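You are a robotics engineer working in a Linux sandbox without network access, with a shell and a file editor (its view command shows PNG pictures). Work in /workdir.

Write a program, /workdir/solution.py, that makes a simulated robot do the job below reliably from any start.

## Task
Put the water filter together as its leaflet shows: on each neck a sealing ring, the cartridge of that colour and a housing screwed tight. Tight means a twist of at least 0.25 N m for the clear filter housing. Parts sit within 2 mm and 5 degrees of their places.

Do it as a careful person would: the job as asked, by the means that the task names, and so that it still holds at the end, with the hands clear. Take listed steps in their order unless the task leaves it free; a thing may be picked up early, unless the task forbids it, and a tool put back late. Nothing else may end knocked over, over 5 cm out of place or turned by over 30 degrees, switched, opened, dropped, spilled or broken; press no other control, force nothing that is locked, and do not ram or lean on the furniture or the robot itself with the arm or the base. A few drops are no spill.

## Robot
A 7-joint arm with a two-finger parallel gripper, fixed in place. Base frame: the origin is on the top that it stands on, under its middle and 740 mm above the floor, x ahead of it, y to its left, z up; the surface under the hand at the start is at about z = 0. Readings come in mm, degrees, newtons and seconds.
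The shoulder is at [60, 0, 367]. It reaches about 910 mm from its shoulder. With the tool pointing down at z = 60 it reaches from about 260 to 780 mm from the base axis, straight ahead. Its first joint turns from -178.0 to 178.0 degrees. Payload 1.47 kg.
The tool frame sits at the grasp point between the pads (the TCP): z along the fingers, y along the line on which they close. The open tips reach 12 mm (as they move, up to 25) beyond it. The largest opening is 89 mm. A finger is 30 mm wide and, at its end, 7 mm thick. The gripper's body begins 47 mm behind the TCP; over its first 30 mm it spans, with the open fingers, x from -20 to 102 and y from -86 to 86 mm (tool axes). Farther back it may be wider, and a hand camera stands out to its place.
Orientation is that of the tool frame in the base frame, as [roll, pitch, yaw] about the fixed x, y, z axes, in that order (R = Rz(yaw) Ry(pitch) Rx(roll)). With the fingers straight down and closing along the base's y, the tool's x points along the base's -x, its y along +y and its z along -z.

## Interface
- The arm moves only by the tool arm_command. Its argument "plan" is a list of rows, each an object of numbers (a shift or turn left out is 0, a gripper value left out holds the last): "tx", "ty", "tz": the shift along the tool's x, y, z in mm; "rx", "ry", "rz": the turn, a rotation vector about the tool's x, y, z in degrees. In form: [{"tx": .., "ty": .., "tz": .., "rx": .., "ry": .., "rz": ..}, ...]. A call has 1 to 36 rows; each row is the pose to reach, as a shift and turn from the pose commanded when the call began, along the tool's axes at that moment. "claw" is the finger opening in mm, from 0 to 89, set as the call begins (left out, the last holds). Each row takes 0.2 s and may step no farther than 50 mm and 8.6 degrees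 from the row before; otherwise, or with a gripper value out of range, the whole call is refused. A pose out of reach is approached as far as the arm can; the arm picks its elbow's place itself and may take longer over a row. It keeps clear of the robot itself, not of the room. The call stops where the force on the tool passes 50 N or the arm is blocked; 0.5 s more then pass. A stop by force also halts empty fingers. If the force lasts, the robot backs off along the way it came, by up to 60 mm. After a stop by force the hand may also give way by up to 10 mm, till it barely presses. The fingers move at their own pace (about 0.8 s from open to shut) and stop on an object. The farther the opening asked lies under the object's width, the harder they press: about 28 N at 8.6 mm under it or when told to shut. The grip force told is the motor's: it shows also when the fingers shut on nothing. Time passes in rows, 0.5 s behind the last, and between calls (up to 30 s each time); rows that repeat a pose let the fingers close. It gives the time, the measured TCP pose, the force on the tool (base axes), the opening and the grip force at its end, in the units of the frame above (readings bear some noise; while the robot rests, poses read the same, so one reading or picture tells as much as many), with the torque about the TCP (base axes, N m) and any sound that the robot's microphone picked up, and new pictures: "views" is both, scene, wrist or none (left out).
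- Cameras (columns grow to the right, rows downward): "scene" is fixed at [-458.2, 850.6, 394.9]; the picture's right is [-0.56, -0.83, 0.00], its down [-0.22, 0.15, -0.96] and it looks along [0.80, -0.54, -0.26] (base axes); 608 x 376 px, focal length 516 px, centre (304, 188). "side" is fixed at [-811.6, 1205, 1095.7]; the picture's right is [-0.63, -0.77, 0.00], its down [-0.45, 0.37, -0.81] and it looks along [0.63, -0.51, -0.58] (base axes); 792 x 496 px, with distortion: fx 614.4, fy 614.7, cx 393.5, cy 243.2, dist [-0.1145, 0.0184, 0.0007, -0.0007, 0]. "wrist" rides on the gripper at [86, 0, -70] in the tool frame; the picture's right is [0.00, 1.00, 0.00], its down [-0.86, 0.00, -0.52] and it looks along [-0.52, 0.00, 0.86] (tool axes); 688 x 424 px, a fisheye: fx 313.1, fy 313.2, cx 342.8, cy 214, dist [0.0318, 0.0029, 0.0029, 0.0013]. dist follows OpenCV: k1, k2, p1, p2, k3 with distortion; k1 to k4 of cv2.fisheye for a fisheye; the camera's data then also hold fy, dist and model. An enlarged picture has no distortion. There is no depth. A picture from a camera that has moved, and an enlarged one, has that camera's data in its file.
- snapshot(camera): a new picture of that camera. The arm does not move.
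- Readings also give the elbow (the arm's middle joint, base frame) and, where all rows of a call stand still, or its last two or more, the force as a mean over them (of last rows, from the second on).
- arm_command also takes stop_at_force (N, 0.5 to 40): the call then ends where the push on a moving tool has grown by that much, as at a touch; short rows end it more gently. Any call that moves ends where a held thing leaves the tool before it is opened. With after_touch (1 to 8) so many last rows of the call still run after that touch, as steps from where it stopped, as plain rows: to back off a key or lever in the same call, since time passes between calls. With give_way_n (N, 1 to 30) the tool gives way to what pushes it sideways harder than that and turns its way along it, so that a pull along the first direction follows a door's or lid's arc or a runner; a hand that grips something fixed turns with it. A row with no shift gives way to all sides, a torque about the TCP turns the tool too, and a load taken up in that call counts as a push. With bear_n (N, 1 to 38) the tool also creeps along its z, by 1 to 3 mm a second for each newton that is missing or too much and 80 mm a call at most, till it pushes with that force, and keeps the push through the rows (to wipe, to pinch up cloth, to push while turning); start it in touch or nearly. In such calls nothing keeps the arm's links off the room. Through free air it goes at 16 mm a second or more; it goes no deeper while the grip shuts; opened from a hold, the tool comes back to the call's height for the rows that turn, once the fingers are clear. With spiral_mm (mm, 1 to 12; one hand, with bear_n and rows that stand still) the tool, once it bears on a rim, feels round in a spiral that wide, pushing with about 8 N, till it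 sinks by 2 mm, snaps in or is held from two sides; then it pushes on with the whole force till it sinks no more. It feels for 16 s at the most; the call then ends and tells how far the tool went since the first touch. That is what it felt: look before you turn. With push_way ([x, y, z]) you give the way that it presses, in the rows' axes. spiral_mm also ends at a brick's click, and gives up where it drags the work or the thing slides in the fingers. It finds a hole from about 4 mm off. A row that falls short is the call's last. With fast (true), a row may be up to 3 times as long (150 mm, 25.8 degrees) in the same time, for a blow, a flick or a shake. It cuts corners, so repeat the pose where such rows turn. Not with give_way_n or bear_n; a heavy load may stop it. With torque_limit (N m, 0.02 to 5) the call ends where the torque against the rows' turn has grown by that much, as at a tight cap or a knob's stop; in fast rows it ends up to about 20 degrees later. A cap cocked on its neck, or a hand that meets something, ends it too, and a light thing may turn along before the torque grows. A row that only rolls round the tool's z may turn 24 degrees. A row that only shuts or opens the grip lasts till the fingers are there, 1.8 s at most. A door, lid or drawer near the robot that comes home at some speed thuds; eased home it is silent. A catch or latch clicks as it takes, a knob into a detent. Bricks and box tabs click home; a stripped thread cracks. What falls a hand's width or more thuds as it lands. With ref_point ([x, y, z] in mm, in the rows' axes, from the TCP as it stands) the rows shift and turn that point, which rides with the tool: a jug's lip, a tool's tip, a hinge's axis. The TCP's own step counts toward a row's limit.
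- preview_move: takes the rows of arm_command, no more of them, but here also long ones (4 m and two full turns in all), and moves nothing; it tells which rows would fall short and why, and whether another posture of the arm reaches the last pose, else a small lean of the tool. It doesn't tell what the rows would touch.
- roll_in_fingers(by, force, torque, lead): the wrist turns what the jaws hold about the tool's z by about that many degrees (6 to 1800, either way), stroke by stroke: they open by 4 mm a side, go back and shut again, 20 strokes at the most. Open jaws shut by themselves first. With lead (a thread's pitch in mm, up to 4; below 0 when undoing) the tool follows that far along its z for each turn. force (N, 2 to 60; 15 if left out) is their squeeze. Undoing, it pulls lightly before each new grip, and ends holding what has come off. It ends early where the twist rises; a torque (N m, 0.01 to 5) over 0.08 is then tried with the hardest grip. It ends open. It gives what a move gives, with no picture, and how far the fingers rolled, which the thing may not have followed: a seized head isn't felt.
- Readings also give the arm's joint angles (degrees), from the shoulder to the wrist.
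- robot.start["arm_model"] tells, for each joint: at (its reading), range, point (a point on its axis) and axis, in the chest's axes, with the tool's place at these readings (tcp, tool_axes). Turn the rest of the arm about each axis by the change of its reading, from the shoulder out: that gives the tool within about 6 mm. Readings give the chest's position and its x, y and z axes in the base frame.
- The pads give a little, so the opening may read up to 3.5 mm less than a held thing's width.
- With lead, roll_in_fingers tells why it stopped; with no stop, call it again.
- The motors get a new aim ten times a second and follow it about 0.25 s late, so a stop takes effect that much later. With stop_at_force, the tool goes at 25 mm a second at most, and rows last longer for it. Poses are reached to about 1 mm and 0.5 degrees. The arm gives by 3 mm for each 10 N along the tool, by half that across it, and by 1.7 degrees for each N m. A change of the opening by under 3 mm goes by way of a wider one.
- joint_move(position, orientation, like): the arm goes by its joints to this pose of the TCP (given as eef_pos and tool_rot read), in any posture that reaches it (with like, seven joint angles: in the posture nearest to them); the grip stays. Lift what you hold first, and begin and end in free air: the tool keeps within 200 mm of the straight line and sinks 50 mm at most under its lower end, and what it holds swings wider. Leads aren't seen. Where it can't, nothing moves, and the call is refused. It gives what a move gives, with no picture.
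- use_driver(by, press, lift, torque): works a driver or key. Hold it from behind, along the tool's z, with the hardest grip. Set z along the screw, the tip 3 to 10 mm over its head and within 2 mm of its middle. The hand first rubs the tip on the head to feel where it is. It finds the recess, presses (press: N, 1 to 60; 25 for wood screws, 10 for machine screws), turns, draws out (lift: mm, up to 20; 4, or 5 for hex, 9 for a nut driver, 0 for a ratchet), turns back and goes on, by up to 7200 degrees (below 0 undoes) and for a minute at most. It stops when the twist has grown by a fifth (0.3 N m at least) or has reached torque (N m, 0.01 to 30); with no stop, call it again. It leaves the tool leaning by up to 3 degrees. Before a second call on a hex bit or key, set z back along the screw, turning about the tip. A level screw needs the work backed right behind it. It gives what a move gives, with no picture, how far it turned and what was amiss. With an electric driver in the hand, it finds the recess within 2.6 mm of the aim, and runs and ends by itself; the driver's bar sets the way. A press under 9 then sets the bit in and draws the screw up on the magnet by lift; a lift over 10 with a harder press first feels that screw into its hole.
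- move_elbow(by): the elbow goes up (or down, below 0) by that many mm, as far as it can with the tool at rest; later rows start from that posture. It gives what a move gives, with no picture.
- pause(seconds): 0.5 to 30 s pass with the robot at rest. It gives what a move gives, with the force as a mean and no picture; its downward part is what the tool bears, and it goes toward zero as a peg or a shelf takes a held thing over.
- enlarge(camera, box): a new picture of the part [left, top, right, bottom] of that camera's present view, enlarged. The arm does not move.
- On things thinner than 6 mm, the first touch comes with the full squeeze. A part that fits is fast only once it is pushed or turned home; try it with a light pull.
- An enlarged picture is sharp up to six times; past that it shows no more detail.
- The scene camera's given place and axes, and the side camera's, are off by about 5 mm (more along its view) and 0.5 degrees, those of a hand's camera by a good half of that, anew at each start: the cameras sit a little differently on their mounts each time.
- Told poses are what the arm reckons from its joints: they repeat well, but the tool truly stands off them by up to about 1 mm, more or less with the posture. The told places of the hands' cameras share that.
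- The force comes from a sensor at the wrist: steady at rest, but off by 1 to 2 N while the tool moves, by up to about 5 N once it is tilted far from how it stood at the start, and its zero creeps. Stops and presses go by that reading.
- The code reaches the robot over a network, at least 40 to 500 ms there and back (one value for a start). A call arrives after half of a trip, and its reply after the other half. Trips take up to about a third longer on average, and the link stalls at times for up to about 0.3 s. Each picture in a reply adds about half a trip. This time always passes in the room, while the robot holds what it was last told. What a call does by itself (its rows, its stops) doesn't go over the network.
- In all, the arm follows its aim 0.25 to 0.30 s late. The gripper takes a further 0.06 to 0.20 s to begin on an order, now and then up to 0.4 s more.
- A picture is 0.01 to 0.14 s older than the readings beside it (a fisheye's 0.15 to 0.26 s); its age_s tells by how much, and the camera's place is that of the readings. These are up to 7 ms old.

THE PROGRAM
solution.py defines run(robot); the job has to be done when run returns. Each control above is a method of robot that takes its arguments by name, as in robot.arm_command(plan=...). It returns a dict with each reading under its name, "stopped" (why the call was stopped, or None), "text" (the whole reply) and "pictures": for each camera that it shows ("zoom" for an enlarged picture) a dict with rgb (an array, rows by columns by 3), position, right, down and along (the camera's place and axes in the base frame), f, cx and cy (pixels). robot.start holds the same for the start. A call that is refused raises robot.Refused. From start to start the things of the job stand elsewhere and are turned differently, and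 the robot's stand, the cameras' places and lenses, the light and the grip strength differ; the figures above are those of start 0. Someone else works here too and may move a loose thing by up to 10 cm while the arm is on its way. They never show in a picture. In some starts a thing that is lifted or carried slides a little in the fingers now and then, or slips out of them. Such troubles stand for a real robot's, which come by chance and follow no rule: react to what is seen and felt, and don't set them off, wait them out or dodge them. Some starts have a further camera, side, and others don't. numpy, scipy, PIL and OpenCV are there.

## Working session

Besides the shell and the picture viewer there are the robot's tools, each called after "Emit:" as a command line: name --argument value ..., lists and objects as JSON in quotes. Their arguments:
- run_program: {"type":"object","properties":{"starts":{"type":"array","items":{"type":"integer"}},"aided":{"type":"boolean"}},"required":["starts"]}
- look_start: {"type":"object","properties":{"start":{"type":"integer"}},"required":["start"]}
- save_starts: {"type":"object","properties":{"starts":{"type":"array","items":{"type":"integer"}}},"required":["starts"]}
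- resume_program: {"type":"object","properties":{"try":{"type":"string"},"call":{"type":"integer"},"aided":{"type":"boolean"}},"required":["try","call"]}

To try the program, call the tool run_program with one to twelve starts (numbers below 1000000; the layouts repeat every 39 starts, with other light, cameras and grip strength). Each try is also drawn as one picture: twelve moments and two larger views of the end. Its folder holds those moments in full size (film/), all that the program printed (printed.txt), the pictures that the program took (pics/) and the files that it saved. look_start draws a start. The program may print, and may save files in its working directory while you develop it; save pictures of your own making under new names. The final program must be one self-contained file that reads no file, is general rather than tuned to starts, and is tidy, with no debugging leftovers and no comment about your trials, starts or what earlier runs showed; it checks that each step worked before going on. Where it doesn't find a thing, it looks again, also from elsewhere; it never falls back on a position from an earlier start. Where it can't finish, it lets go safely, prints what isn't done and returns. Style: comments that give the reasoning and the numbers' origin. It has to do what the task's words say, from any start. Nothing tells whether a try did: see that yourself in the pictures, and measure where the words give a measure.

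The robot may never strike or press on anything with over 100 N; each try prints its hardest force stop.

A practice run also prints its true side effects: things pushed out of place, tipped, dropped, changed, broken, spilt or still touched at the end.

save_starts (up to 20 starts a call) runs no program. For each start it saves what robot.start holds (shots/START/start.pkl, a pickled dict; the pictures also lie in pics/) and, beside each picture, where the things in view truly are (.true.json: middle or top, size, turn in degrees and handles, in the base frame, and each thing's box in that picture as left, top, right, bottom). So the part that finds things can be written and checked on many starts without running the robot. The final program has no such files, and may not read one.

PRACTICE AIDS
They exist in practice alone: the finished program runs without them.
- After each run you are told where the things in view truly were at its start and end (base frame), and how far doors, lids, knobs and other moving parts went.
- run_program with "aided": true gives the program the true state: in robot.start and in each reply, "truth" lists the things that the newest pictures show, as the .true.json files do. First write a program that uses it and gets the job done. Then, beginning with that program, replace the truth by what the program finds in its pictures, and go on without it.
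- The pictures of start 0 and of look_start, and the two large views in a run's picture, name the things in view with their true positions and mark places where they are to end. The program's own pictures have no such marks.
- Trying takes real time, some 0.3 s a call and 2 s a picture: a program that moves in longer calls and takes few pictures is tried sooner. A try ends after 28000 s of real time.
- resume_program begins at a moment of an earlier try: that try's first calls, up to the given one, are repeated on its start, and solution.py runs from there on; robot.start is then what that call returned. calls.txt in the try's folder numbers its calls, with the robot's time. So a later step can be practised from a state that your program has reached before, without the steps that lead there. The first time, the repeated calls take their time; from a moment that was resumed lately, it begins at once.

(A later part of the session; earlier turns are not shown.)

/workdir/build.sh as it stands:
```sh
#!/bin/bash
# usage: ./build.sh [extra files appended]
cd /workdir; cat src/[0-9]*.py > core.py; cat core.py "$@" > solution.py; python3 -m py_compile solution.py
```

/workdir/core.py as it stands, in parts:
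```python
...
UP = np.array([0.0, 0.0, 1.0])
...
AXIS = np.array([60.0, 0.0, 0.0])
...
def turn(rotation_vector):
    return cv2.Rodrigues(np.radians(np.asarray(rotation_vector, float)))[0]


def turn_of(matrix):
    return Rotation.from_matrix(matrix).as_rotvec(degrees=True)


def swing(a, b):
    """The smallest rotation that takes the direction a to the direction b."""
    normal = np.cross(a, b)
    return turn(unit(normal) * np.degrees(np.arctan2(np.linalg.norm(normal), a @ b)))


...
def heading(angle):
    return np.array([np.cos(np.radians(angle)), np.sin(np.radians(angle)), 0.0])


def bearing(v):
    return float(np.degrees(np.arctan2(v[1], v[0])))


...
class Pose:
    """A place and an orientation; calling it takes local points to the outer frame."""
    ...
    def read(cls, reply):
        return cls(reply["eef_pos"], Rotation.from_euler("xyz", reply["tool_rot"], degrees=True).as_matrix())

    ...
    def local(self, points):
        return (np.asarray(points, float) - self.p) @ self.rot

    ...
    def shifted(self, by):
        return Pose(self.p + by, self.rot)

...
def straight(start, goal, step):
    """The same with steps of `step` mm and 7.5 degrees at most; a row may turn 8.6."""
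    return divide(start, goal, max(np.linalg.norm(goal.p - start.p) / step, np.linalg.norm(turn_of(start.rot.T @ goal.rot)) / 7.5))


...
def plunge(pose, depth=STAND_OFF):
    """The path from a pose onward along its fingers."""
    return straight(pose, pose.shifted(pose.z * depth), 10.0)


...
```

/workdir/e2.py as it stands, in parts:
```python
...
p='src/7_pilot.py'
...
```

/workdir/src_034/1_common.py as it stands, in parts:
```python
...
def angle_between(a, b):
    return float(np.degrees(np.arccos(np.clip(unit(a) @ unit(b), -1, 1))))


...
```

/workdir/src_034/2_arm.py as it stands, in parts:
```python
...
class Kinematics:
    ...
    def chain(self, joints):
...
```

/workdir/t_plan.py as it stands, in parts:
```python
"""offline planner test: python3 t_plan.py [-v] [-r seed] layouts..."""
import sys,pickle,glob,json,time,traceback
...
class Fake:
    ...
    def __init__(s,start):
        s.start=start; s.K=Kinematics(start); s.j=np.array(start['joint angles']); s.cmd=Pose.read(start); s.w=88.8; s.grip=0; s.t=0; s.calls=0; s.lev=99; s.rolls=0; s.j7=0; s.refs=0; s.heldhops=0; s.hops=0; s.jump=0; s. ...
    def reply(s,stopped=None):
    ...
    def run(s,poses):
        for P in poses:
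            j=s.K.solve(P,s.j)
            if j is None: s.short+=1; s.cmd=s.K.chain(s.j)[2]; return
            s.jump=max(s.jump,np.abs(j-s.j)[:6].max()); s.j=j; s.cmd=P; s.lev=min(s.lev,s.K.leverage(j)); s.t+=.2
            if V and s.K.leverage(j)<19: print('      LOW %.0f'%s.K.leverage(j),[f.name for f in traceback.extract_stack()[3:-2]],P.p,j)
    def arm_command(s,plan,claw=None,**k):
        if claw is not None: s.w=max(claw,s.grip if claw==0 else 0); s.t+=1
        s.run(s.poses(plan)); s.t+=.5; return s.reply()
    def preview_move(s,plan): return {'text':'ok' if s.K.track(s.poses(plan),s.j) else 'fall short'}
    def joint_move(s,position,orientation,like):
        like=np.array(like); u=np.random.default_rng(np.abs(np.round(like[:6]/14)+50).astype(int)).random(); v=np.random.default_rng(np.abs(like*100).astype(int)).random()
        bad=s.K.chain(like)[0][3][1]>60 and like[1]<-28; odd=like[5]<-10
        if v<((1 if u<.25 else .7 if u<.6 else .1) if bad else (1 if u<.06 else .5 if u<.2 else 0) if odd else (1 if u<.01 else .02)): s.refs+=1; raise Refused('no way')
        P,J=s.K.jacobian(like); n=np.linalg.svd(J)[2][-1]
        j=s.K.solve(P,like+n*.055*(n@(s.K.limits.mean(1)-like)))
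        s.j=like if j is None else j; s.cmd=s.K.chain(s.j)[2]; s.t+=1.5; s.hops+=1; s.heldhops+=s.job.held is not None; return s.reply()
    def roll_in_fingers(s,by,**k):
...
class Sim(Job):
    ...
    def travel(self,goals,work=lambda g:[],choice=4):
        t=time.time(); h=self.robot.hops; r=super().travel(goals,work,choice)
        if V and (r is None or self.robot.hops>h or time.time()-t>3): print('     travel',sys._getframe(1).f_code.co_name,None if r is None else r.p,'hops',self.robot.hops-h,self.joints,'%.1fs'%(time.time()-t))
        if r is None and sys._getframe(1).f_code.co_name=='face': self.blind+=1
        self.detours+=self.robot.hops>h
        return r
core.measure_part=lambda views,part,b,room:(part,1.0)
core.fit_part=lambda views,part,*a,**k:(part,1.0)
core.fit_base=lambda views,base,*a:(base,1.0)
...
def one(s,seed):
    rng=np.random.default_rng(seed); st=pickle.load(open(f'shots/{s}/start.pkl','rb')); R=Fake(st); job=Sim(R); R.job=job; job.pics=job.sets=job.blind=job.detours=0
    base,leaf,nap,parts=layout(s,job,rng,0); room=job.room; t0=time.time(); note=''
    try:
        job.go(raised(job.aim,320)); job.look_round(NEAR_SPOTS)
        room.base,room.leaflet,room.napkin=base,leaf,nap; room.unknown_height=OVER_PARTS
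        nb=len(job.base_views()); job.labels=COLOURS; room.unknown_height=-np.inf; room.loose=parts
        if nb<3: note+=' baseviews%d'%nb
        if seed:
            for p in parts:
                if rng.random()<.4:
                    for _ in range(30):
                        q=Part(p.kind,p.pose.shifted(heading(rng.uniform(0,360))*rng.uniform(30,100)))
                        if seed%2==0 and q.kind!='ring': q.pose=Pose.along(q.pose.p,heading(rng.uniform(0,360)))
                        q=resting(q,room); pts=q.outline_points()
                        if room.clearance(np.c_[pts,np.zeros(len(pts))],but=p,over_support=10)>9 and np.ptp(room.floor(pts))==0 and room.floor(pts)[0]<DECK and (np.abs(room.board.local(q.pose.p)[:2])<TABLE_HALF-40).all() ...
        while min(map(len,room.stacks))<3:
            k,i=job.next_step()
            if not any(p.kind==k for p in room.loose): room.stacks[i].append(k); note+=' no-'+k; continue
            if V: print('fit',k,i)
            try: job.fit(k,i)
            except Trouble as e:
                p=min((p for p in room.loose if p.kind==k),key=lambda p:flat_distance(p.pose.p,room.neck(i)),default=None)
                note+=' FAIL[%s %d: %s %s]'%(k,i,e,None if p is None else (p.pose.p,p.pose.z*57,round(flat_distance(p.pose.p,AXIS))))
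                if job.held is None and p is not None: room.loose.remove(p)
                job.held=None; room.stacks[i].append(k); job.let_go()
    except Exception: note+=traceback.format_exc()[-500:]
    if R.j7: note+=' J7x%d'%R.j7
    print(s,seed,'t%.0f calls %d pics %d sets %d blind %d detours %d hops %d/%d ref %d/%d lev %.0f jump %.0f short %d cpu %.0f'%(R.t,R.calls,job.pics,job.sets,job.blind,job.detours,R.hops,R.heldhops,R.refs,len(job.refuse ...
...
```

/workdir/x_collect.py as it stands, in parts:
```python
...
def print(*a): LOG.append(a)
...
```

```bash
cd /workdir; cat > probe.py <<'EOF'
import numpy as np
def show(tag, r):
    print(tag, np.round(r['eef_pos'],1), np.round(r['joint angles']), r.get('stopped'), '|', r['text'][:330].replace('\n',' '))
def run(robot):
    show('start', robot.start)
    print('PREVIEW', robot.preview_move(plan=[{'tz':-10*i} for i in range(1,6)])['text'][:600])
    print('PREVIEW', robot.preview_move(plan=[{'tz':-50}])['text'][:600])
    r = robot.arm_command(plan=[{'tz':-10*i} for i in range(1,6)]); show('up', r)
    for by in (-20, -40):
        try:
            r = robot.move_elbow(by=by); show('elbow', r)
        except robot.Refused as e: print('refused', e)
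        print('PREVIEW', robot.preview_move(plan=[{'tz':-10*i} for i in range(1,6)])['text'][:400])
    r = robot.arm_command(plan=[{'tz':-10*i} for i in range(1,6)]); show('up', r)
EOF
cp probe.py solution.py; grep -v "fit_part\|pic " runs/034_start41/log.txt | cut -c1-200 | awk '$1>=42 && $1<=135'
```

```text
  42    55   88  fit_mount  -> (P[-2.5 -1.6  3.2]/y0.1/l0, P[210.1 -97.8   0.2]/y-135.3/l0, 0.91)
  42    55   89  read_labels  -> (white, black, orange)
  42    55   90  find_parts  -> ((ring@[462.9 -66.3  19.5]/[ 1. -2. 57.], 0.75), (ring@[327.9  70.3  20.2]/[-0. -3. 57.], 0.74), (ring@[395.1   1.9  19.2]/[-1. -2. 57.], 0.72))
  42    55   91  find_parts  -> ((housing@[350.8 165.2  58.9]/[-0.  2. 57.], 0.76), (housing@[ 334.8 -106.3   58.4]/[-1.  0. 57.], 0.75), (housing@[552.2 -26.3  58.6]/[ 1. -1. 57.], 0.72))
  42    55   92  find_parts  -> ((white@[ 245.8 -262.1   55.2]/[-2. -1. 57.], 0.91))
  42    55   93  find_parts  -> ((black@[ 203.9 -380.9   55. ]/[ 0.  1. 57.], 0.73))
  42    55   93  find_parts  -> ((orange@[-139.1 -291.6   39.1]/[ 2. -1. 57.], 0.90))
  42    55   93 >fit (ring, 0)
  42    55   93  >examine (ring@[327.9  70.3  20.2]/[-0. -3. 57.])
  44    64  100   travel  -> P[324.2  64.  144.9]/y59.7/l0 | P[324.1  63.7 145. ]/y59.7/l0 w88.7 F [0.3 0.1 0.3] J [ 25. -16. -14. 169.  -8.  27. -40.] None
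  47    68  106   travel  -> P[321.6  74.  144.9]/y-30.3/l0 | P[322.1  73.7 145.4]/y-30.4/l0 w88.7 F [0.1 0.1 0. ] J [ 12. -15.   5. 169.   3.  27.  44.] None
  48    68  109   measure_part (ring@[327.2  68.1  21.7]/[ 0. -0. 57.], 1.00)
  48    68  109  >take (ring@[327.2  68.1  21.7]/[ 0. -0. 57.])
  49    70  111   claw (24.00) -> None | P[322.1  73.7 145.3]/y-30.3/l0 w23.6 F [ 0.  -0.2 -0.4] J [ 12. -15.   5. 169.   3.  27.  44.] None
  51    74  117   joint_move [269.8   7.6 187.4] [-29. -10.  48. 152. -10.  69.  65.] [  7.   9. -10.] None None None
  52    76  119   joint_move [244.9  64.4 161.1] [-70.  19.  92. 150. -21.  72.  85.] [ 1.  8. -4.] None None None
  53    78  121   joint_move [345.6  78.8 310.2] [-108.   52.  134.  148.  -36.   76.  109.] [-2.  4.  0.] None None None
  55    83  124   travel  -> P[345.7  78.8  94.7]/y-60.0/l0 | P[345.6  78.2  94.2]/y-60.0/l0 w23.6 F [ 0.3 -0.1 -0.1] J [-71.  21.  73. 160. -55.  24. 114.] None
  58    89  132   feel (P[345.6  79.   43.8]/y-60.0/l0) -> True | P[346.   78.5  45.4]/y-60.0/l0 w23.6 F [ 0.5 -0.1  0. ] J [-48.  30.  47. 154. -78.  22. 132.] stopped in row 19: the force on the too
  60    91  139   claw (0.00) -> None | P[346.   78.7  45.6]/y-60.0/l0 w11.2 F [ 0.5 -0.2 -0.1] J [-48.  30.  47. 154. -78.  22. 132.] None
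  60    91  139  take  -> True
  60    91  139  >place (0)
  62    96  153   joint_move [494.9 163.6 195.7] [-56.  13.  72. 144. -47.  16.  90.] [ 3. -1.  1.] None None None
  63    98  155   joint_move [582.7 307.  371.6] [-14.   5.  40. 126. -46.   3.  70.] [-6. -2. -8.] None None None
  63   100  156   REFUSED joint_move it found no way there; nothing moved [ 11.  12.  -4. 137. -74. -10.  31.] [546. 169. 209.]
  64   100  161   joint_move [568.9 153.  227.6] [ 13.  10.  -6. 137. -64.  -8.  23.] [-3.  1. -2.] None None None
  64   103  162   REFUSED joint_move it found no way there; nothing moved [  35.   19.  -47.  148. -101.  -22.   -9.] [415.  34. 112.]
  64   103  162   REFUSED joint_move it found no way there; nothing moved [  36.   18.  -49.  146. -100.  -20.   -8.] [441.  18. 126.]
  64   103  163   REFUSED joint_move it found no way there; nothing moved [  36.   19.  -46.  149. -103.  -20.  -10.] [396.  45. 102.]
  64   103  164   REFUSED joint_move it found no way there; nothing moved [  36.   17.  -46.  148. -102.  -22.  -11.] [413.  54. 117.]
  64   103  164   REFUSED joint_move it found no way there; nothing moved [  34.   19.  -47.  148. -102.  -20.   -7.] [408.  19. 103.]
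  64   103  165   REFUSED joint_move it found no way there; nothing moved [  36.   19.  -47.  147. -103.  -21.   -9.] [412.  38. 108.]
  66   107  172   joint_move [626.7  43.4 323.3] [-19.   2.  22. 139.  -8.  -6. -48.] [ 2. -6.  0.] None None None
  67   109  175   joint_move [617.   -4.3 243.8] [  9.  15. -21. 139. -41. -25. -44.] [-4. -4. -6.] None None None
  68   111  178   joint_move [531.2 -29.7 186.8] [ 30.  26. -56. 141. -74. -42. -42.] [1. 3. 1.] None None None
  69   112  180   joint_move [401.4 -59.2 221.6] [  54.   39.  -95.  141. -111.  -62.  -35.] [0. 5. 0.] None None None
  70   114  183   joint_move [255.4 -53.4 340.8] [  76.   54. -133.  142. -143.  -83.  -32.] [ 7.  4. -1.] None None None
  72   116  188   STOP stopped in row 11: the held thing left the tool; the commanded pose is now the measured one
  72   119  188   !travel Trouble('the ring slipped out of the fingers')
  72   119  188  !place Trouble('the ring slipped out of the fingers')
  72   119  188 !fit Trouble('the ring slipped out of the fingers')
  72   119  188 >let_go ()
  73   121  190 >survey ()
  75   123  195  joint_move [430.7 -63.7 174. ] [  65.   36.  -91.  145. -103.  -37.  -23.] [-2. -2. -2.] None None None
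  76   125  197  joint_move [554.5 -17.4 172. ] [ 53.  23. -61. 139. -70.  -7. -15.] [5. 7. 0.] None None None
  77   127  198  joint_move [570.   74.7 224.1] [ 41.   9. -30. 133. -34.  24.  -8.] [ 0.  3. -1.] None None None
  78   128  200  joint_move [455.7 229.1 316. ] [ 28.  -5.   2. 126.   0.  54.   0.] [2. 8. 1.] None None None
  80   131  203  travel  -> P[456.4 228.2 314.9]/y29.9/l5 | P[457.1 227.4 314. ]/y29.9/l5 w0.0 F [ 0.2 -0.1 -0.1] J [ 28.  -5.   1. 126.   1.  54.  -1.] None
  81   133  204  claw (89.00) -> None | P[457.1 227.5 313.9]/y30.0/l5 w88.7 F [ 0.2 -0.1 -0.1] J [ 28.  -5.   1. 126.   1.  54.  -1.] None
  84   136  208  travel  -> P[562.   21.7 314.6]/y2.5/l20 | P[562.2  20.2 313.8]/y2.5/l20 w88.7 F [ 0.3  0.1 -0.1] J [ 14.  -5. -12. 132.  -2.  34.   1.] None
  87   139  213  travel  -> P[ 443.6 -145.5  314.9]/y-20.8/l5 | P[ 442.3 -145.5  314.7]/y-20.7/l5 w88.7 F [0.2 0.  0. ] J [  1. -15. -20. 135.  -7.  54.   5.] None
  90   141  217  travel  -> P[385.3  17.1 293.7]/y3.0/l10 | P[385.4  17.6 293.2]/y2.7/l10 w88.7 F [ 0.1 -0.5  0.1] J [ 15. -18. -11. 139.  -3.  69.   4.] None
  93   146  222  travel  -> P[ 177.3 -328.3  293.7]/y-70.3/l10 | P[ 176.5 -328.4  294.5]/y-70.5/l10 w88.7 F [ 0.2  0.1 -0.2] J [-24. -18. -44. 134. -12.  70.  11.] None
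  96   148  227  travel  -> P[ 245.6 -386.   314.9]/y-64.3/l5 | P[ 246.  -385.7  315.3]/y-64.2/l5 w88.7 F [ 0.3 -0.3 -0.3] J [-20. -14. -42. 132. -12.  55.   9.] None
  99   151  231  travel  -> P[  51.6 -440.7  314.6]/y-91.1/l20 | P[  51.2 -440.8  315.1]/y-91.0/l20 w88.7 F [ 0.4 -0.5 -0.1] J [-41. -26. -49. 142. -32.  39.  24.] None
 102   154  236  travel  -> P[-115.2 -372.7  314.9]/y-128.7/l5 | P[-115.4 -372.7  315.6]/y-128.5/l5 w88.7 F [ 0.7 -0.1 -0.1] J [-54. -25. -55. 133. -26.  59.  34.] None
 103   154  239  find_leaflet  -> P[ 352.9 -311.1    0. ]/y-134.5/l0
 103   154  239  find_napkin  -> ([580.3 226.8   0. ], 127.69)
 103   154  240  find_base  -> P[212.  -95.7   0. ]/y-134.7/l0
 105   158  247  joint_move [ 118.5 -359.4  276.6] [-40. -19. -34. 141. -23.  59.  76.] [ 9.  8. -1.] None None None
 106   161  249  joint_move [ 261.4 -225.1  216.7] [-25. -13. -14. 149. -20.  58. 119.] [ 5.  9. -3.] None None None
 107   163  251  joint_move [271.9 -66.9 159.8] [-11.  -8.   7. 157. -16.  58. 161.] [ 9. 10. -8.] None None None
 109   166  252  travel  -> P[272.  -66.4 159.5]/y-153.1/l30 | P[272.5 -66.6 159.5]/y-153.1/l30 w88.7 F [ 0.5 -0.8  0. ] J [-11.  -7.   7. 156. -17.  58. 162.] None
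 112   172  258  travel  -> P[ 233.7 -113.2  176.5]/y-33.1/l15 | P[ 234.  -113.4  176.2]/y-33.1/l15 w88.7 F [ 0.7  0.  -0.6] J [ -4. -28. -32. 166. -17.  55.  14.] None
 115   177  264  travel  -> P[ 208.  -136.5  173.7]/y86.9/l15 | P[ 207.6 -136.3  174.1]/y86.9/l15 w88.7 F [ 0.2 -0.3 -0.2] J [   1.  -56.  -66.  169.  -43.   64. -105.] None
 116   177  267  fit_base  -> (P[210.  -97.9   0.2]/y-135.4/l0, 0.89)
 116   177  269  find_parts  -> ((ring@[462.2 -66.   19.2]/[ 2. -1. 57.], 0.73), (ring@[395.    1.8  19.8]/[ 2. -3. 57.], 0.66), (ring@[264.  -16.   49.4]/[  5. -23. -52.], 0.59))
 116   177  270  find_parts  -> ((housing@[351.  164.4  58.3]/[-0.  1. 57.], 0.76), (housing@[ 335.4 -106.    57.9]/[ 0. -0. 57.], 0.76), (housing@[552.1 -27.4  59.2]/[ 2. -2. 57.], 0.71))
 116   177  271  find_parts  -> ((white@[ 246.8 -261.    53.8]/[-1. -0. 57.], 0.88))
 116   177  271  find_parts  -> ((black@[ 205.3 -381.2   54.4]/[ 2. -0. 57.], 0.70))
 116   177  272  find_parts  -> ((orange@[-138.3 -292.1   42.1]/[ 1. -2. 57.], 0.89))
 116   177  272 >fit (ring, 0)
 116   177  272  >examine (ring@[264.  -16.   49.4]/[  5. -23. -52.])
 118   185  278   travel  -> P[283.2   0.4 171.7]/y40.5/l15 | P[283.2   0.6 171.4]/y40.4/l15 w88.7 F [ 0.5 -1.   0.1] J [ 28. -24. -23. 166. -22.  52. -17.] None
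 121   190  285   travel  -> P[280.4 -35.2 171.7]/y-49.5/l15 | P[281.3 -35.2 171.2]/y-49.4/l15 w88.7 F [ 0.3 -0.3 -0.3] J [  9. -25. -28. 166.  -4.  49.  37.] None
 122   190  289   measure_part (ring@[264.9 -18.   52.9]/[  6. -22. -53.], 1.00)
 122   190  289  >take (ring@[264.9 -18.   52.9]/[-6. 22. 53.])
 123   193  292   claw (24.00) -> None | P[281.3 -35.1 171.2]/y-49.4/l15 w23.6 F [ 0.5 -0.6 -0.2] J [  9. -25. -28. 166.  -4.  49.  37.] None
 125   195  295   joint_move [425.3  13.4 233.2] [ 34. -29. -44. 165.  39.  18.  60.] [ 2. -4.  0.] None None None
 126   196  297   joint_move [424.6 -33.1 206.9] [ 58. -32. -58. 164.  79. -13.  85.] [0. 3. 1.] None None None
 127   198  301   joint_move [250.  -33.7 149.9] [ 83. -34. -74. 161. 127. -42. 101.] [4. 5. 0.] None None None
 129   201  303   travel  -> P[249.8 -32.9 130.3]/y135.0/l0 | P[249.5 -32.4 130.3]/y134.9/l0 w23.6 F [ 0.3 -0.2  0.1] J [ 89. -30. -81. 162. 125. -37. 103.] None
 132   207  312   feel (P[250.6 -32.4  79.2]/y135.0/l0) -> True | P[250.7 -32.5  81.2]/y135.0/l0 w23.6 F [-0.2 -0.3  0.7] J [ 114.  -23. -106.  165.  111.  -23.  119.] stopped in row 19: the force on 
 134   210  318   claw (0.00) -> None | P[250.6 -32.5  81.4]/y135.0/l0 w7.6 F [-0.3 -0.6  1.2] J [ 114.  -23. -106.  164.  111.  -24.  119.] None
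 135   213  323   feel (P[250.7 -32.5  93.4]/y135.0/l0) -> False | P[250.4 -32.2  93.7]/y135.0/l0 w7.2 F [ 0.2 -0.4 -0.4] J [106. -24. -99. 164. 116. -27. 113.] None
 135   213  323  take  -> True
 135   213  323  >place (0)
```

Emit:
resume_program --try "034_start55" --call 317

```text
start 55: the program ran to its end; ended at 561 s after 8 calls; force stops 0; side effects: none; picture: runs/035_start55/film.png
truly, at the start (base frame, mm): red sealing ring middle [293.0, 32.0, 22.0], turned 45.0 degrees; white filter cartridge middle [177.0, -392.0, 52.0], turned 165.0 degrees; red sealing ring middle [360.0, -35.0, 22.0], turned 45.0 degrees; black filter cartridge middle [215.0, -334.0, 52.0], turned -19.0 degrees; red sealing ring middle [427.0, -102.0, 22.0], turned 45.0 degrees; orange filter cartridge middle [283.0, -224.0, 52.0], turned 174.0 degrees; clear filter housing middle [359.0, 136.0, 63.0], turned -44.0 degrees; clear filter housing middle [212.0, 180.0, 26.0], turned 56.0 degrees; clear filter housing middle [537.0, -56.0, 63.0], turned 30.0 degrees; filter leaflet middle [429.0, -363.0, 133.0], turned -132.0 degrees; green parts board middle [208.0, -187.0, 10.0], turned -135.0 degrees; filter base middle [151.0, -150.0, 79.0], turned -135.0 degrees
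truly, at the end (base frame, mm): red sealing ring middle [236.0, -74.0, 42.0], turned -1.0 degrees; white filter cartridge middle [283.0, -356.0, 16.0], turned -43.0 degrees; red sealing ring middle [176.0, -133.0, 42.0], turned -16.0 degrees; black filter cartridge middle [215.0, -334.0, 52.0], turned -19.0 degrees; red sealing ring middle [116.0, -194.0, 50.0], turned 158.0 degrees; orange filter cartridge middle [283.0, -224.0, 52.0], turned 174.0 degrees; clear filter housing middle [359.0, 136.0, 63.0], turned -44.0 degrees; clear filter housing middle [212.0, 180.0, 26.0], turned 56.0 degrees; clear filter housing middle [537.0, -56.0, 63.0], turned 30.0 degrees; filter base middle [151.0, -150.0, 79.0], turned -135.0 degrees; green parts board middle [208.0, -187.0, 10.0], turned -135.0 degrees; filter leaflet middle [429.0, -363.0, 133.0], turned -132.0 degrees; red napkin middle [560.0, 189.0, 15.0], its own corners [[622.0, 182.0, 1.0], [623.0, 106.0, 1.0], [456.0, 153.0, 6.0], [575.0, 319.0, 1.0]], 35% lying open
0.03, 0.01, 0.01] gripper_width: 43.6 grasp_force: 0.0 joint angles: [-73.4, -0.4, 48.4, 159.4, -176.5, -17.0, -13.4] elbow: [107.0, -20.1, 660.0] joints allow a turn about the tool's z of: [90.
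PREVIEW would fall short: row 1, 2, 3, 4, 5 (row 1: the arm would meet the robot's body; short by 9.0 mm and 0.0 degrees; another posture of the arm reaches the last pose)
PREVIEW would fall short: row 1 (row 1: the arm would meet the robot's body; short by 49.0 mm and 0.0 degrees; another posture of the arm reaches the last pose)
up [232.  -72.2 117.5] [ -74.   -2.   46.  160. -171.  -16.  -21.] None | time: 557.1 eef_pos: [232.0, -72.2, 117.5] tool_rot: [-179.7, 5.0, 165.0] force: [0.0, 0.2, 0.0] torque: [-0.02, 0.0, 0.0] gripper_width: 43.6 grasp_force: 0.0 joint angles: [-73.7, -2.4, 46.4, 160.5, -171.0, -16.4, -20.7] elbow: [103.0, -12.0, 661.0] out of reach, approached as far as the arm can: row 1 (row 1: the arm would me
elbow [232.2 -72.2 117.3] [ -74.   -2.   46.  160. -171.  -16.  -21.] None | time: 558.1 eef_pos: [232.2, -72.2, 117.3] tool_rot: [-179.8, 5.0, 165.0] force: [0.0, 0.2, -0.1] torque: [-0.03, 0.01, 0.01] gripper_width: 43.6 grasp_force: 0.0 joint angles: [-73.8, -2.2, 46.4, 160.5, -171.0, -16.4, -20.8] elbow: [102.8, -12.9, 661.1] chest position: [-0.1, -0.0, 367.0] chest axes: [[1.0, 0.0, 0.0], [0.0, 1.0
PREVIEW would fall short: row 1, 2, 3, 4, 5 (row 1: the arm would meet the robot's body; short by 10.0 mm and 0.0 degrees; another posture of the arm reaches the last pose)
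elbow [232.2 -72.3 117.4] [ -74.   -2.   46.  160. -171.  -16.  -21.] None | time: 559.3 eef_pos: [232.2, -72.3, 117.4] tool_rot: [-179.8, 5.0, 165.0] force: [0.1, 0.2, -0.1] torque: [-0.03, 0.02, 0.01] gripper_width: 43.6 grasp_force: 0.1 joint angles: [-73.8, -2.2, 46.4, 160.5, -171.0, -16.4, -20.8] elbow: [102.8, -12.9, 661.1] out of reach, approached as far as the arm can: row 1 chest position: [-0.1
PREVIEW would fall short: row 1, 2, 3, 4, 5 (row 1: the arm would meet the robot's body; short by 10.0 mm and 0.0 degrees; another posture of the arm reaches the last pose)
up [232.2 -72.2 117.3] [ -74.   -2.   46.  160. -171.  -16.  -21.] None | time: 560.4 eef_pos: [232.2, -72.2, 117.3] tool_rot: [-179.8, 5.0, 165.0] force: [0.1, 0.2, 0.0] torque: [-0.04, 0.01, 0.01] gripper_width: 43.6 grasp_force: 0.1 joint angles: [-73.8, -2.2, 46.4, 160.5, -171.0, -16.4, -20.8] elbow: [102.8, -12.9, 661.1] out of reach, approached as far as the arm can: row 1 (row 1: the arm would
```

```bash
cd /workdir; cat core.py > solution.py; cat >> solution.py <<'EOF'

np.set_printoptions(suppress=True, precision=1)
def run(robot):
    aim = Pose.read(robot.start)
    def prev(poses):
        rows=[dict(zip(("tx","ty","tz","rx","ry","rz"), map(float, np.r_[aim.local(p.p), turn_of(aim.rot.T@p.rot)]))) for p in poses]
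        t=robot.preview_move(plan=rows)['text']
        return t[:150].replace('would fall short: ','').replace("the arm would meet the robot's body",'BODY').replace('another posture of the arm reaches the last pose','other')
    out=heading(bearing(aim.p-AXIS)); side=np.cross(UP,out)
    print(aim.p, aim.z*57, aim.yaw, robot.start['joint angles'])
    for n,d in (('out',out),('in',-out),('left',side),('right',-side),('up',UP),('down',-UP)):
        print(n, prev([aim.shifted(d*s) for s in (3,6,10,15,20,30,40,50)]))
    for n,d in (('out',out),('side',side),('up',UP)):
        for sg in (1,-1):
            print('turn',n,sg, prev([Pose(aim.p,turn(d*sg*s)@aim.rot) for s in (2,4,6,10,15,20,28)]))
    level=Pose(aim.p,swing(aim.z,-UP)@aim.rot)
    print('level,up',prev([level]+[level.shifted(UP*s) for s in range(10,200,10)]))
    for r in (-40,-20,20,40):
        q=Pose(aim.p,turn(UP*r)@aim.rot); print('roll',r,prev(straight(aim,q,10)+plunge(q,-50)))
EOF
```

```text
(no output)
```

Emit:
resume_program --try "034_start55" --call 317

```text
start 55: the program ran to its end; ended at 559 s after 17 calls; force stops 0; side effects: none; picture: runs/036_start55/film.png
truly, at the start (base frame, mm): red sealing ring middle [293.0, 32.0, 22.0], turned 45.0 degrees; white filter cartridge middle [177.0, -392.0, 52.0], turned 165.0 degrees; red sealing ring middle [360.0, -35.0, 22.0], turned 45.0 degrees; black filter cartridge middle [215.0, -334.0, 52.0], turned -19.0 degrees; red sealing ring middle [427.0, -102.0, 22.0], turned 45.0 degrees; orange filter cartridge middle [283.0, -224.0, 52.0], turned 174.0 degrees; clear filter housing middle [359.0, 136.0, 63.0], turned -44.0 degrees; clear filter housing middle [212.0, 180.0, 26.0], turned 56.0 degrees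; clear filter housing middle [537.0, -56.0, 63.0], turned 30.0 degrees; filter leaflet middle [429.0, -363.0, 133.0], turned -132.0 degrees; green parts board middle [208.0, -187.0, 10.0], turned -135.0 degrees; filter base middle [151.0, -150.0, 79.0], turned -135.0 degrees
truly, at the end (base frame, mm): red sealing ring middle [236.0, -74.0, 42.0], turned -1.0 degrees; white filter cartridge middle [283.0, -356.0, 16.0], turned -43.0 degrees; red sealing ring middle [176.0, -133.0, 42.0], turned -16.0 degrees; black filter cartridge middle [215.0, -334.0, 52.0], turned -19.0 degrees; red sealing ring middle [116.0, -194.0, 50.0], turned 158.0 degrees; orange filter cartridge middle [283.0, -224.0, 52.0], turned 174.0 degrees; clear filter housing middle [359.0, 136.0, 63.0], turned -44.0 degrees; clear filter housing middle [212.0, 180.0, 26.0], turned 56.0 degrees; clear filter housing middle [537.0, -56.0, 63.0], turned 30.0 degrees; filter base middle [151.0, -150.0, 79.0], turned -135.0 degrees; green parts board middle [208.0, -187.0, 10.0], turned -135.0 degrees; filter leaflet middle [429.0, -363.0, 133.0], turned -132.0 degrees; red napkin middle [560.0, 189.0, 15.0], its own corners [[622.0, 182.0, 1.0], [623.0, 106.0, 1.0], [456.0, 153.0, 6.0], [575.0, 319.0, 1.0]], 35% lying open
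[232.4 -72.4 116.6] [  3.8  -1.  -56.9] 165.0 [-73.4, -0.4, 48.4, 159.4, -176.5, -17.0, -13.4]
out every row is in reach
in row 2, 3, 4, 5, 6, 7, 8 (row 2: BODY; short by 5.0 mm and 0.0 degrees; no clear posture reaches the l
left row 8 (row 8: BODY; short by 9.0 mm and 0.0 degrees; other
right every row is in reach
up row 2, 3, 4, 5, 6, 7, 8 (row 2: BODY; short by 4.0 mm and 0.0 degrees; another posture of the arm rea
down row 3, 4, 5, 6, 7, 8 (row 3: joint 5 at its end (1 is at the shoulder); short by 5.0 mm and 0.0 degrees; no clear posture reaches th
turn out 1 every row is in reach
turn out -1 row 3, 4, 5, 6, 7 (row 3: BODY; short by 0.0 mm and 4.0 degrees; another posture of the arm reaches t
turn side 1 every row is in reach
turn side -1 row 3, 4, 5, 6, 7 (row 3: BODY; short by 1.0 mm and 3.0 degrees; no clear posture reaches the last po
turn up 1 every row is in reach
turn up -1 every row is in reach
level,up row 1, 14 (row 1: joint 5 at its end (1 is at the shoulder); short by 0.0 mm and 3.0 degrees; another posture of the arm reaches the
roll -40 row 5, 6 (row 5: BODY; short by 0.0 mm and 3.0 degrees; another posture of the arm reaches the last p
roll -20 row 4, 5, 6, 7, 8 (row 4: BODY; short by 4.0 mm and 0.0 degrees; another posture of the arm reaches t
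roll 20 every row is in reach
roll 40 every row is in reach
```

```bash
cd /workdir; cat runs/034_start41/printed.txt | cut -c1-200; grep -v "fit_part\|pic \|joint_move\|find_\|travel  -> P" runs/034_start41/log.txt | cut -c1-190 | awk '$1>=135 && $1<=380'
```

```text
Looking again, because the ring slipped out of the fingers
Looking again, because the ring has turned in the fingers
Looking again, because the ring has turned in the fingers
Looking again, because the fingers met something on the way to the ring
Looking again, because the ring has turned in the fingers
The filter is put together.
 135   213  323   feel (P[250.7 -32.5  93.4]/y135.0/l0) -> False | P[250.4 -32.2  93.7]/y135.0/l0 w7.2 F [ 0.2 -0.4 -0.4] J [106. -24. -99. 164. 116. -27. 113.] None
 135   213  323  take  -> True
 135   213  323  >place (0)
 137   215  328   >align (0, 76.00)
 138   215  332    held ring@[ 0.  21.3 23. ]/[ 20.   0. -54.] => ring@[-11.2  21.1  38.5]/[ 39.   0. -42.]
 138   215  332   !align Trouble('the ring has turned in the fingers')
 138   215  332  !place Trouble('the ring has turned in the fingers')
 138   215  332 !fit Trouble('the ring has turned in the fingers')
 138   215  332 >let_go ()
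 138   215  332  >set_down ()
 150   242  384   held ring@[-11.2  21.1  38.5]/[ 39.   0. -42.] => ring@[-17.3  20.9  43.2]/[ 40.   0. -41.]
 152   248  391   feel (P[  54.5 -335.9   51.7]/y15.3/l45) -> True | P[  54.3 -335.7   55.8]/y15.4/l45 w7.2 F [-0.2 -0.1 -0.3] J [-131.   33.   20.  133.   33.   49. -156.] stopped in row 12
 152   248  391   >release ()
 153   249  393    claw (24.00) -> None | P[  54.4 -335.6   55.8]/y15.4/l45 w23.9 F [ 0.   0.  -0.4] J [-131.   33.   20.  133.   33.   49. -156.] None
 154   251  394   release  -> ring@[  77.4 -351.4   13.1]/[-0.  0. 57.]
 154   251  394  set_down  -> ring@[  77.4 -351.4   13.1]/[-0.  0. 57.]
 154   251  394 >survey ()
 157   258  399  claw (89.00) -> None | P[ 357.7 -204.9  294.5]/y-34.4/l10 w88.3 F [ 0.  -0.1 -0.6] J [-82. -15.  44. 132.  11.  69. -10.] None
 225   349  504  fit_base  -> (P[210.1 -97.7   0.2]/y-135.4/l0, 0.91)
 225   349  511 >fit (ring, 1)
 225   349  511  >examine (ring@[461.7 -66.1  20. ]/[-1.  1. 57.])
 231   363  524   measure_part (ring@[461.2 -66.2  21.8]/[ 0. -0. 57.], 1.00)
 231   363  524  >take (ring@[461.2 -66.2  21.8]/[ 0. -0. 57.])
 232   366  525   claw (24.00) -> None | P[457.7 -60.3 144.4]/y-54.4/l0 w24.3 F [-0.1 -0.8 -0.8] J [ 25.   9. -33. 143.  10.  30.  38.] None
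 237   375  534   feel (P[471.7 -47.6  44. ]/y-30.0/l0) -> True | P[471.8 -47.6  45.2]/y-30.1/l0 w24.3 F [ 0.3 -0.6 -0.2] J [ 13.  28. -16. 138.  27.  16.   4.] stopped in row 19: the force 
 239   377  541   claw (0.00) -> None | P[471.7 -47.5  45.2]/y-30.1/l0 w11.2 F [ 0.2 -0.2 -0.3] J [ 13.  28. -15. 138.  27.  16.   4.] None
 239   377  541  take  -> True
 239   377  541  >place (1)
 246   395  573   >align (1, 76.00)
 247   395  575    held ring@[ 0.  21.3 23. ]/[  0.   0. -57.] => ring@[-0.4 22.1 22.9]/[  1.  -0. -57.]
 247   395  575    fit_base  -> (P[211.  -97.6   0.2]/y-135.6/l0, 0.98)
 249   399  582   feel (P[ 230.  -108.8   77.1]/y-120.4/l1) -> True | P[ 230.1 -108.4   81.4]/y-120.4/l1 w11.2 F [ 0.1 -0.2  1. ] J [-81.  20.  66. 162. 117. -21. -14.] stopped in row 11: th
 249   399  582   >release ()
 250   400  584    claw (24.00) -> None | P[ 229.4 -108.6   81.5]/y-120.4/l1 w24.3 F [-0.1 -0.5 -0.4] J [-81.  20.  66. 162. 117. -21. -14.] None
 251   403  586   release  -> ring@[211.2 -97.2  58.4]/[-0. -0. 57.]
 251   403  586  place  -> ring@[211.2 -97.2  58.4]/[-0. -0. 57.]
 251   403  586  >sits_home (ring@[211.2 -97.2  58.4]/[-0. -0. 57.], 1)
 252   403  587  sits_home  -> True
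 252   403  587 >fit (ring, 0)
 252   403  587  >examine (ring@[394.9   2.4  20.1]/[-2. -0. 57.])
 263   420  607   measure_part (ring@[394.1   1.1  22. ]/[ 0. -0. 57.], 1.00)
 263   420  607  >take (ring@[394.1   1.1  22. ]/[ 0. -0. 57.])
 268   432  618   feel (P[409.6  16.1  44. ]/y135.0/l0) -> True | P[410.2  17.2  45.4]/y135.2/l0 w24.3 F [ 0.4 -0.6 -0.4] J [  10.   21.   -4.  151.   11.    8. -141.] stopped in row 19: the
 270   434  624   claw (0.00) -> None | P[410.3  17.4  45.5]/y135.2/l0 w11.2 F [ 0.1 -0.2  0. ] J [  10.   21.   -4.  152.   11.    8. -141.] None
 270   434  624  take  -> True
 270   434  624  >place (0)
 277   450  655   >align (0, 76.00)
 278   450  660    held ring@[  0.  -21.3  23. ]/[  0.   0. -57.] => ring@[ -8.3 -21.5  20.5]/[ 16.  -0. -55.]
 278   450  660   !align Trouble('the ring has turned in the fingers')
 278   450  660  !place Trouble('the ring has turned in the fingers')
 278   450  660 !fit Trouble('the ring has turned in the fingers')
 278   450  660 >let_go ()
 278   450  660  >set_down ()
 278   450  660   travel  -> None | P[290.3 -27.3 101.4]/y119.5/l0 w5.1 F [ 0.2 -0.4 -1. ] J [  53.   29.  -75.  155. -119.  -32.  -16.] None
 278   450  660  !set_down Trouble('there is no free spot for the ring')
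 279   455  666  feel (P[290.3 -27.5  64.9]/y119.5/l0) -> True | P[290.8 -28.2  89.1]/y119.5/l0 w5.1 F [ 0.1 -0.5 -0.5] J [  48.   29.  -70.  155. -116.  -30.  -20.] stopped in row 5: the fo
 279   455  666  >release ()
 280   456  668   claw (24.00) -> None | P[290.8 -28.2  89.1]/y119.5/l0 w23.9 F [ 0.2 -0.5 -0.7] J [  48.   29.  -70.  155. -116.  -30.  -20.] None
 281   458  670  release  -> ring@[276.2 -46.   68.6]/[-8. 14. 55.]
 281   458  670 >survey ()
 289   470  682  claw (89.00) -> None | P[454.4 231.5 313.9]/y30.1/l5 w88.7 F [ 0.1 -0.6 -0.7] J [ 32.  -5.  -1. 126.   0.  54.   0.] None
 326   518  746  fit_base  -> (P[210.1 -97.5   0.2]/y-135.4/l0, 0.90)
 326   518  752 >fit (ring, 0)
 326   518  752  >examine (ring@[278.5 -54.   50.2]/[ -9.  22. -52.])
 332   533  767   measure_part (ring@[277.5 -55.3  53. ]/[ -9.  21. -52.], 1.00)
 332   533  767  >take (ring@[277.5 -55.3  53. ]/[  9. -21.  52.])
 333   536  769   claw (24.00) -> None | P[300.  -40.8 172.7]/y31.0/l15 w23.9 F [ 0.1 -0.4 -0.4] J [-23. -19.  21. 162.  -2.  48. -33.] None
 338   544  778   feel (P[295.5 -76.4  65.1]/y43.2/l24) -> True | P[296.8 -78.7  70.8]/y43.2/l24 w23.9 F [ 0.3 -1.1 -0.5] J [-24.  11.  -2. 156.  29.  34. -99.] stopped in row 15: the force 
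 338   544  778  !take Trouble('the fingers met something on the way to the ring')
 338   544  778 !fit Trouble('the fingers met something on the way to the ring')
 338   544  778 >let_go ()
 339   546  780 >survey ()
 342   551  785  claw (89.00) -> None | P[ 358.7 -203.1  294.1]/y-34.4/l10 w88.7 F [ 0.  -0.6 -0.4] J [-34. -11.   0. 132.  -0.  68.   0.] None
```

```bash
cd /workdir; grep -v "fit_part\|pic \|find_" runs/034_start41/log.txt | cut -c1-250 | awk '$1>=612 && $1<=642'
```

```text
 612  1021 1439   travel  -> P[-140.  -284.7  165.2]/y-79.2/l0 | P[-140.1 -285.   164.8]/y-79.3/l0 w43.5 F [ 0.9 -1.4  0.8] J [-108.   -5.  -17.  154.   -3.   31.  -44.] None
 613  1021 1441   measure_part (orange@[-138.9 -292.9   40.1]/[ 0. -0. 57.], 0.99)
 613  1021 1441   bore_shade  -> (1.00, -0.00)
 613  1021 1441   bore_shade  -> (1.00, -0.00)
 613  1021 1441  >take (orange@[-138.9 -292.9   40.1]/[ 0. -0. 57.])
 615  1023 1444   travel  -> P[-138.7 -293.   121.8]/y-79.2/l0 | P[-139.  -293.4  122. ]/y-79.3/l0 w43.5 F [ 1.  -0.8  0.6] J [-107.    4.  -17.  153.    3.   22.  -47.] None
 618  1029 1452   feel (P[-138.7 -293.1   71.8]/y-79.2/l0) -> False | P[-138.7 -293.4   71.2]/y-79.0/l0 w43.5 F [ 1.  -1.3  0.2] J [-115.   16.   -8.  152.   10.   13.  -52.] None
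 619  1031 1454   claw (0.00) -> None | P[-139.  -293.6   71.9]/y-79.0/l0 w31.2 F [ 0.7 -1.2  1.5] J [-114.   16.   -8.  152.    9.   14.  -52.] None
 619  1031 1454  take  -> True
 619  1031 1454  >place (2)
 621  1038 1470   joint_move [  22.4 -468.2  367.7] [-82. -22. -14. 146.  28.  22. -27.] [24.  7.  0.] None None None
 622  1040 1472   joint_move [ 161.9 -484.4  500.5] [-56. -29. -13. 144.  63.  -3. -13.] [19. 11. -3.] None None None
 622  1042 1474   REFUSED joint_move it found no way there; nothing moved [-29. -37. -12. 141.  98. -26.   0.] [ 243. -405.  528.]
 622  1042 1474   REFUSED joint_move it found no way there; nothing moved [-29. -38. -14. 139.  99. -24.   1.] [ 240. -410.  544.]
 622  1042 1475   REFUSED joint_move it found no way there; nothing moved [-29. -36. -11. 142.  96. -24.  -2.] [ 267. -393.  526.]
 622  1042 1476   REFUSED joint_move it found no way there; nothing moved [-29. -38. -11. 141.  97. -26.  -2.] [ 254. -395.  541.]
 622  1042 1476   REFUSED joint_move it found no way there; nothing moved [-31. -36. -12. 141.  97. -24.   2.] [ 246. -407.  523.]
 622  1042 1477   REFUSED joint_move it found no way there; nothing moved [-29. -36. -12. 140.  96. -25.   0.] [ 259. -402.  535.]
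 623  1045 1480   REFUSED joint_move it found no way there; nothing moved [-46. -30. -13. 144.  92. -27.   5.] [ 123. -452.  477.]
 623  1045 1481   REFUSED joint_move it found no way there; nothing moved [-45. -31. -15. 142.  93. -25.   5.] [ 119. -457.  491.]
 623  1045 1481   REFUSED joint_move it found no way there; nothing moved [-45. -30. -11. 145.  90. -25.   3.] [ 149. -447.  472.]
 623  1045 1482   REFUSED joint_move it found no way there; nothing moved [-45. -31. -11. 144.  91. -27.   3.] [ 138. -446.  490.]
 623  1045 1482   REFUSED joint_move it found no way there; nothing moved [-47. -29. -12. 144.  91. -25.   6.] [ 125. -454.  469.]
 623  1045 1483   REFUSED joint_move it found no way there; nothing moved [-45. -30. -12. 143.  90. -26.   5.] [ 140. -454.  482.]
 625  1047 1488   joint_move [ 162.1 -475.7  580.9] [-72. -32.   3. 146.  33. -13. -37.] [14.  5. -5.] None None None
 626  1049 1491   joint_move [ 240.2 -442.5  595.5] [-91. -35.  17. 151. -14. -23. -47.] [13.  5. -4.] None None None
 627  1051 1494   joint_move [ 315.4 -391.8  482.6] [-109.  -38.   32.  155.  -52.  -33.  -64.] [20. 11.  2.] None None None
 628  1053 1497   joint_move [ 287.1 -304.2  298.5] [-123.  -37.   43.  158.  -94.  -39.  -79.] [22. 13.  0.] None None None
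 629  1055 1499   joint_move [ 150.  -156.5  188.1] [-143.  -39.   61.  161. -134.  -51.  -92.] [19. 21.  0.] None None None
 631  1058 1501   travel  -> P[ 150.3 -157.1  147.9]/y149.6/l0 | P[ 150.4 -157.4  147.6]/y149.4/l0 w31.2 F [ 0.7 -1.6  0. ] J [-150.  -31.   72.  163. -130.  -40.  -93.] None
 631  1058 1501   >align (2, 76.00)
 632  1058 1504    held orange@[-0.3  0.  31.8]/[  0.   0. -57.] => orange@[ 3.1  0.  32.6]/[ -6.  -0. -57.]
 632  1058 1504    fit_base  -> (P[210.1 -98.4   0.2]/y-135.4/l0, 0.78)
 634  1064 1517   feel (P[ 149.5 -157.9  113. ]/y149.5/l6) -> True | P[ 149.7 -158.1  114. ]/y149.4/l6 w31.2 F [ 0.9 -1.4  1.3] J [-133.   -4.   58.  163. -155.  -16.  -68.] stopped in row 15: the force on the tool changed by as much as was asked; th
 635  1064 1519   STOP stopped in row 1: the arm was blocked (arm near the robot's body); the commanded pose is now the measured one
 635  1065 1519   push_down (15.00) -> None | P[ 149.7 -158.1  114. ]/y149.4/l6 w31.2 F [ 1.1 -1.3  1.1] J [-133.   -4.   58.  163. -155.  -16.  -68.] stopped in row 1: the arm was blocked (arm near the robot's body); the commanded pose is now the me
 635  1065 1519   >release ()
 636  1066 1522    claw (44.00) -> None | P[ 149.7 -158.   113.9]/y149.4/l6 w44.5 F [ 0.8 -1.1  0.7] J [-133.   -4.   58.  163. -155.  -16.  -68.] None
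 637  1068 1525   release  -> orange@[ 149.7 -158.3   81.2]/[ 0. -0. 57.]
 637  1068 1525  place  -> orange@[ 149.7 -158.3   81.2]/[ 0. -0. 57.]
 637  1068 1525  >sits_home (orange@[ 149.7 -158.3   81.2]/[ 0. -0. 57.], 2)
 638  1068 1528  sits_home  -> True
 638  1068 1528 >fit (housing, 0)
 638  1068 1528  >examine (housing@[377.1 -68.1  61.7]/[-0. -2. 57.])
 640  1071 1533   joint_move [ 281.7 -235.4  196.1] [ -94.  -19.   30.  162. -111.  -15.  -78.] [15. 17. -2.] None None None
 641  1073 1534   joint_move [ 358.6 -256.2  231.3] [-68. -17.  20. 161. -72.   1. -80.] [17. 11.  0.] None None None
 642  1074 1536   joint_move [ 384.8 -205.8  219.8] [-40. -15.   9. 159. -36.  19. -78.] [17. 18. -5.] None None None
```

```bash
cd /workdir; export OMP_NUM_THREADS=1 OPENBLAS_NUM_THREADS=1; ./build.sh; python3 - <<'EOF'
import re
s=open('t_plan.py').read()
s=s.replace("s.jump=0; s.short=0","s.jump=0; s.short=0; s.top=0; s.tilt=0; s.tops=[]; s.j5=0")
s=s.replace("s.j=like if j is None else j; s.cmd=s.K.chain(s.j)[2];","""j0=s.j; s.j=like if j is None else j; s.cmd=s.K.chain(s.j)[2]
        if s.job.held is not None:
            for q in np.linspace(j0,s.j,5): Q=s.K.chain(q)[2]; s.top=max(s.top,Q.p[2]); s.tilt=max(s.tilt,angle_between(Q.z,-UP))
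        pass;""")
s=s.replace("        self.detours+=self.robot.hops>h\n","""        self.detours+=self.robot.hops>h
        R=self.robot
        if R.top: R.tops.append('%d/%d'%(R.top,R.tilt)); R.top=R.tilt=0
""")
s=s.replace("s.j=j; s.cmd=P;","s.j=j; s.cmd=P; s.j5=max(s.j5,np.abs(j[[0,2,4]]).max());")
s=s.replace("    if R.j7: note+=","    note+=' jmax%d tops '%R.j5+' '.join(R.tops)\n    if R.j7: note+=")
open('t_plan.py','w').write(s)
EOF
(timeout 550 python3 t_plan.py 16 2 1 6 21 > o1.txt &  timeout 550 python3 t_plan.py 12 13 24 7 29 > o2.txt; wait); cat o1.txt o2.txt
```

```text
16 0 t1101 calls 360 pics 51 sets 1 blind 0 detours 23 hops 91/45 ref 19/2 lev 13 jump 14 short 0 cpu 78  jmax167 tops 350/47 284/27 320/51 405/57 317/47 333/52 436/62 400/65 435/62 458/62
2 0 t1061 calls 347 pics 47 sets 0 blind 0 detours 22 hops 90/39 ref 15/2 lev 12 jump 20 short 0 cpu 87  jmax151 tops 374/48 462/67 506/70 382/56 397/56 359/53 427/64 420/60 576/74 J7x54
1 0 t929 calls 285 pics 51 sets 1 blind 0 detours 14 hops 51/23 ref 6/0 lev 29 jump 16 short 0 cpu 82  jmax151 tops 247/33 284/37 384/56 365/60 510/68 478/65
6 0 t1090 calls 338 pics 55 sets 2 blind 0 detours 18 hops 65/33 ref 11/0 lev 30 jump 11 short 0 cpu 81  jmax142 tops 324/45 284/31 191/28 231/4 382/56 318/47 280/1 360/52 493/65
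21 0 t1029 calls 319 pics 47 sets 0 blind 0 detours 19 hops 66/30 ref 18/0 lev 31 jump 23 short 0 cpu 79  jmax145 tops 244/29 324/35 338/50 403/56 413/58 422/61 397/65 403/57
12 0 t1047 calls 338 pics 47 sets 0 blind 0 detours 22 hops 82/37 ref 21/1 lev 29 jump 14 short 0 cpu 81  jmax166 tops 306/55 284/27 557/76 590/77 325/48 408/56 436/62 435/60 388/56 J7x54
13 0 t1115 calls 366 pics 55 sets 2 blind 0 detours 23 hops 85/36 ref 18/1 lev 29 jump 14 short 0 cpu 97  jmax167 tops 350/47 488/69 561/76 341/49 305/47 346/52 405/60 404/60 388/55
24 0 t962 calls 299 pics 51 sets 1 blind 0 detours 16 hops 56/28 ref 3/0 lev 30 jump 11 short 0 cpu 64  jmax158 tops 244/30 244/33 359/77 359/54 335/51 451/62 519/67
7 0 t1074 calls 342 pics 51 sets 1 blind 0 detours 20 hops 78/41 ref 7/0 lev 31 jump 20 short 0 cpu 83  jmax146 tops 471/64 271/48 506/70 377/55 484/64 352/50 446/63 467/62 192/45 377/55
29 0 t1075 calls 342 pics 51 sets 1 blind 0 detours 21 hops 77/33 ref 6/0 lev 28 jump 13 short 0 cpu 80  jmax164 tops 324/45 244/28 324/38 229/6 390/56 228/45 456/62 291/19 350/6
```

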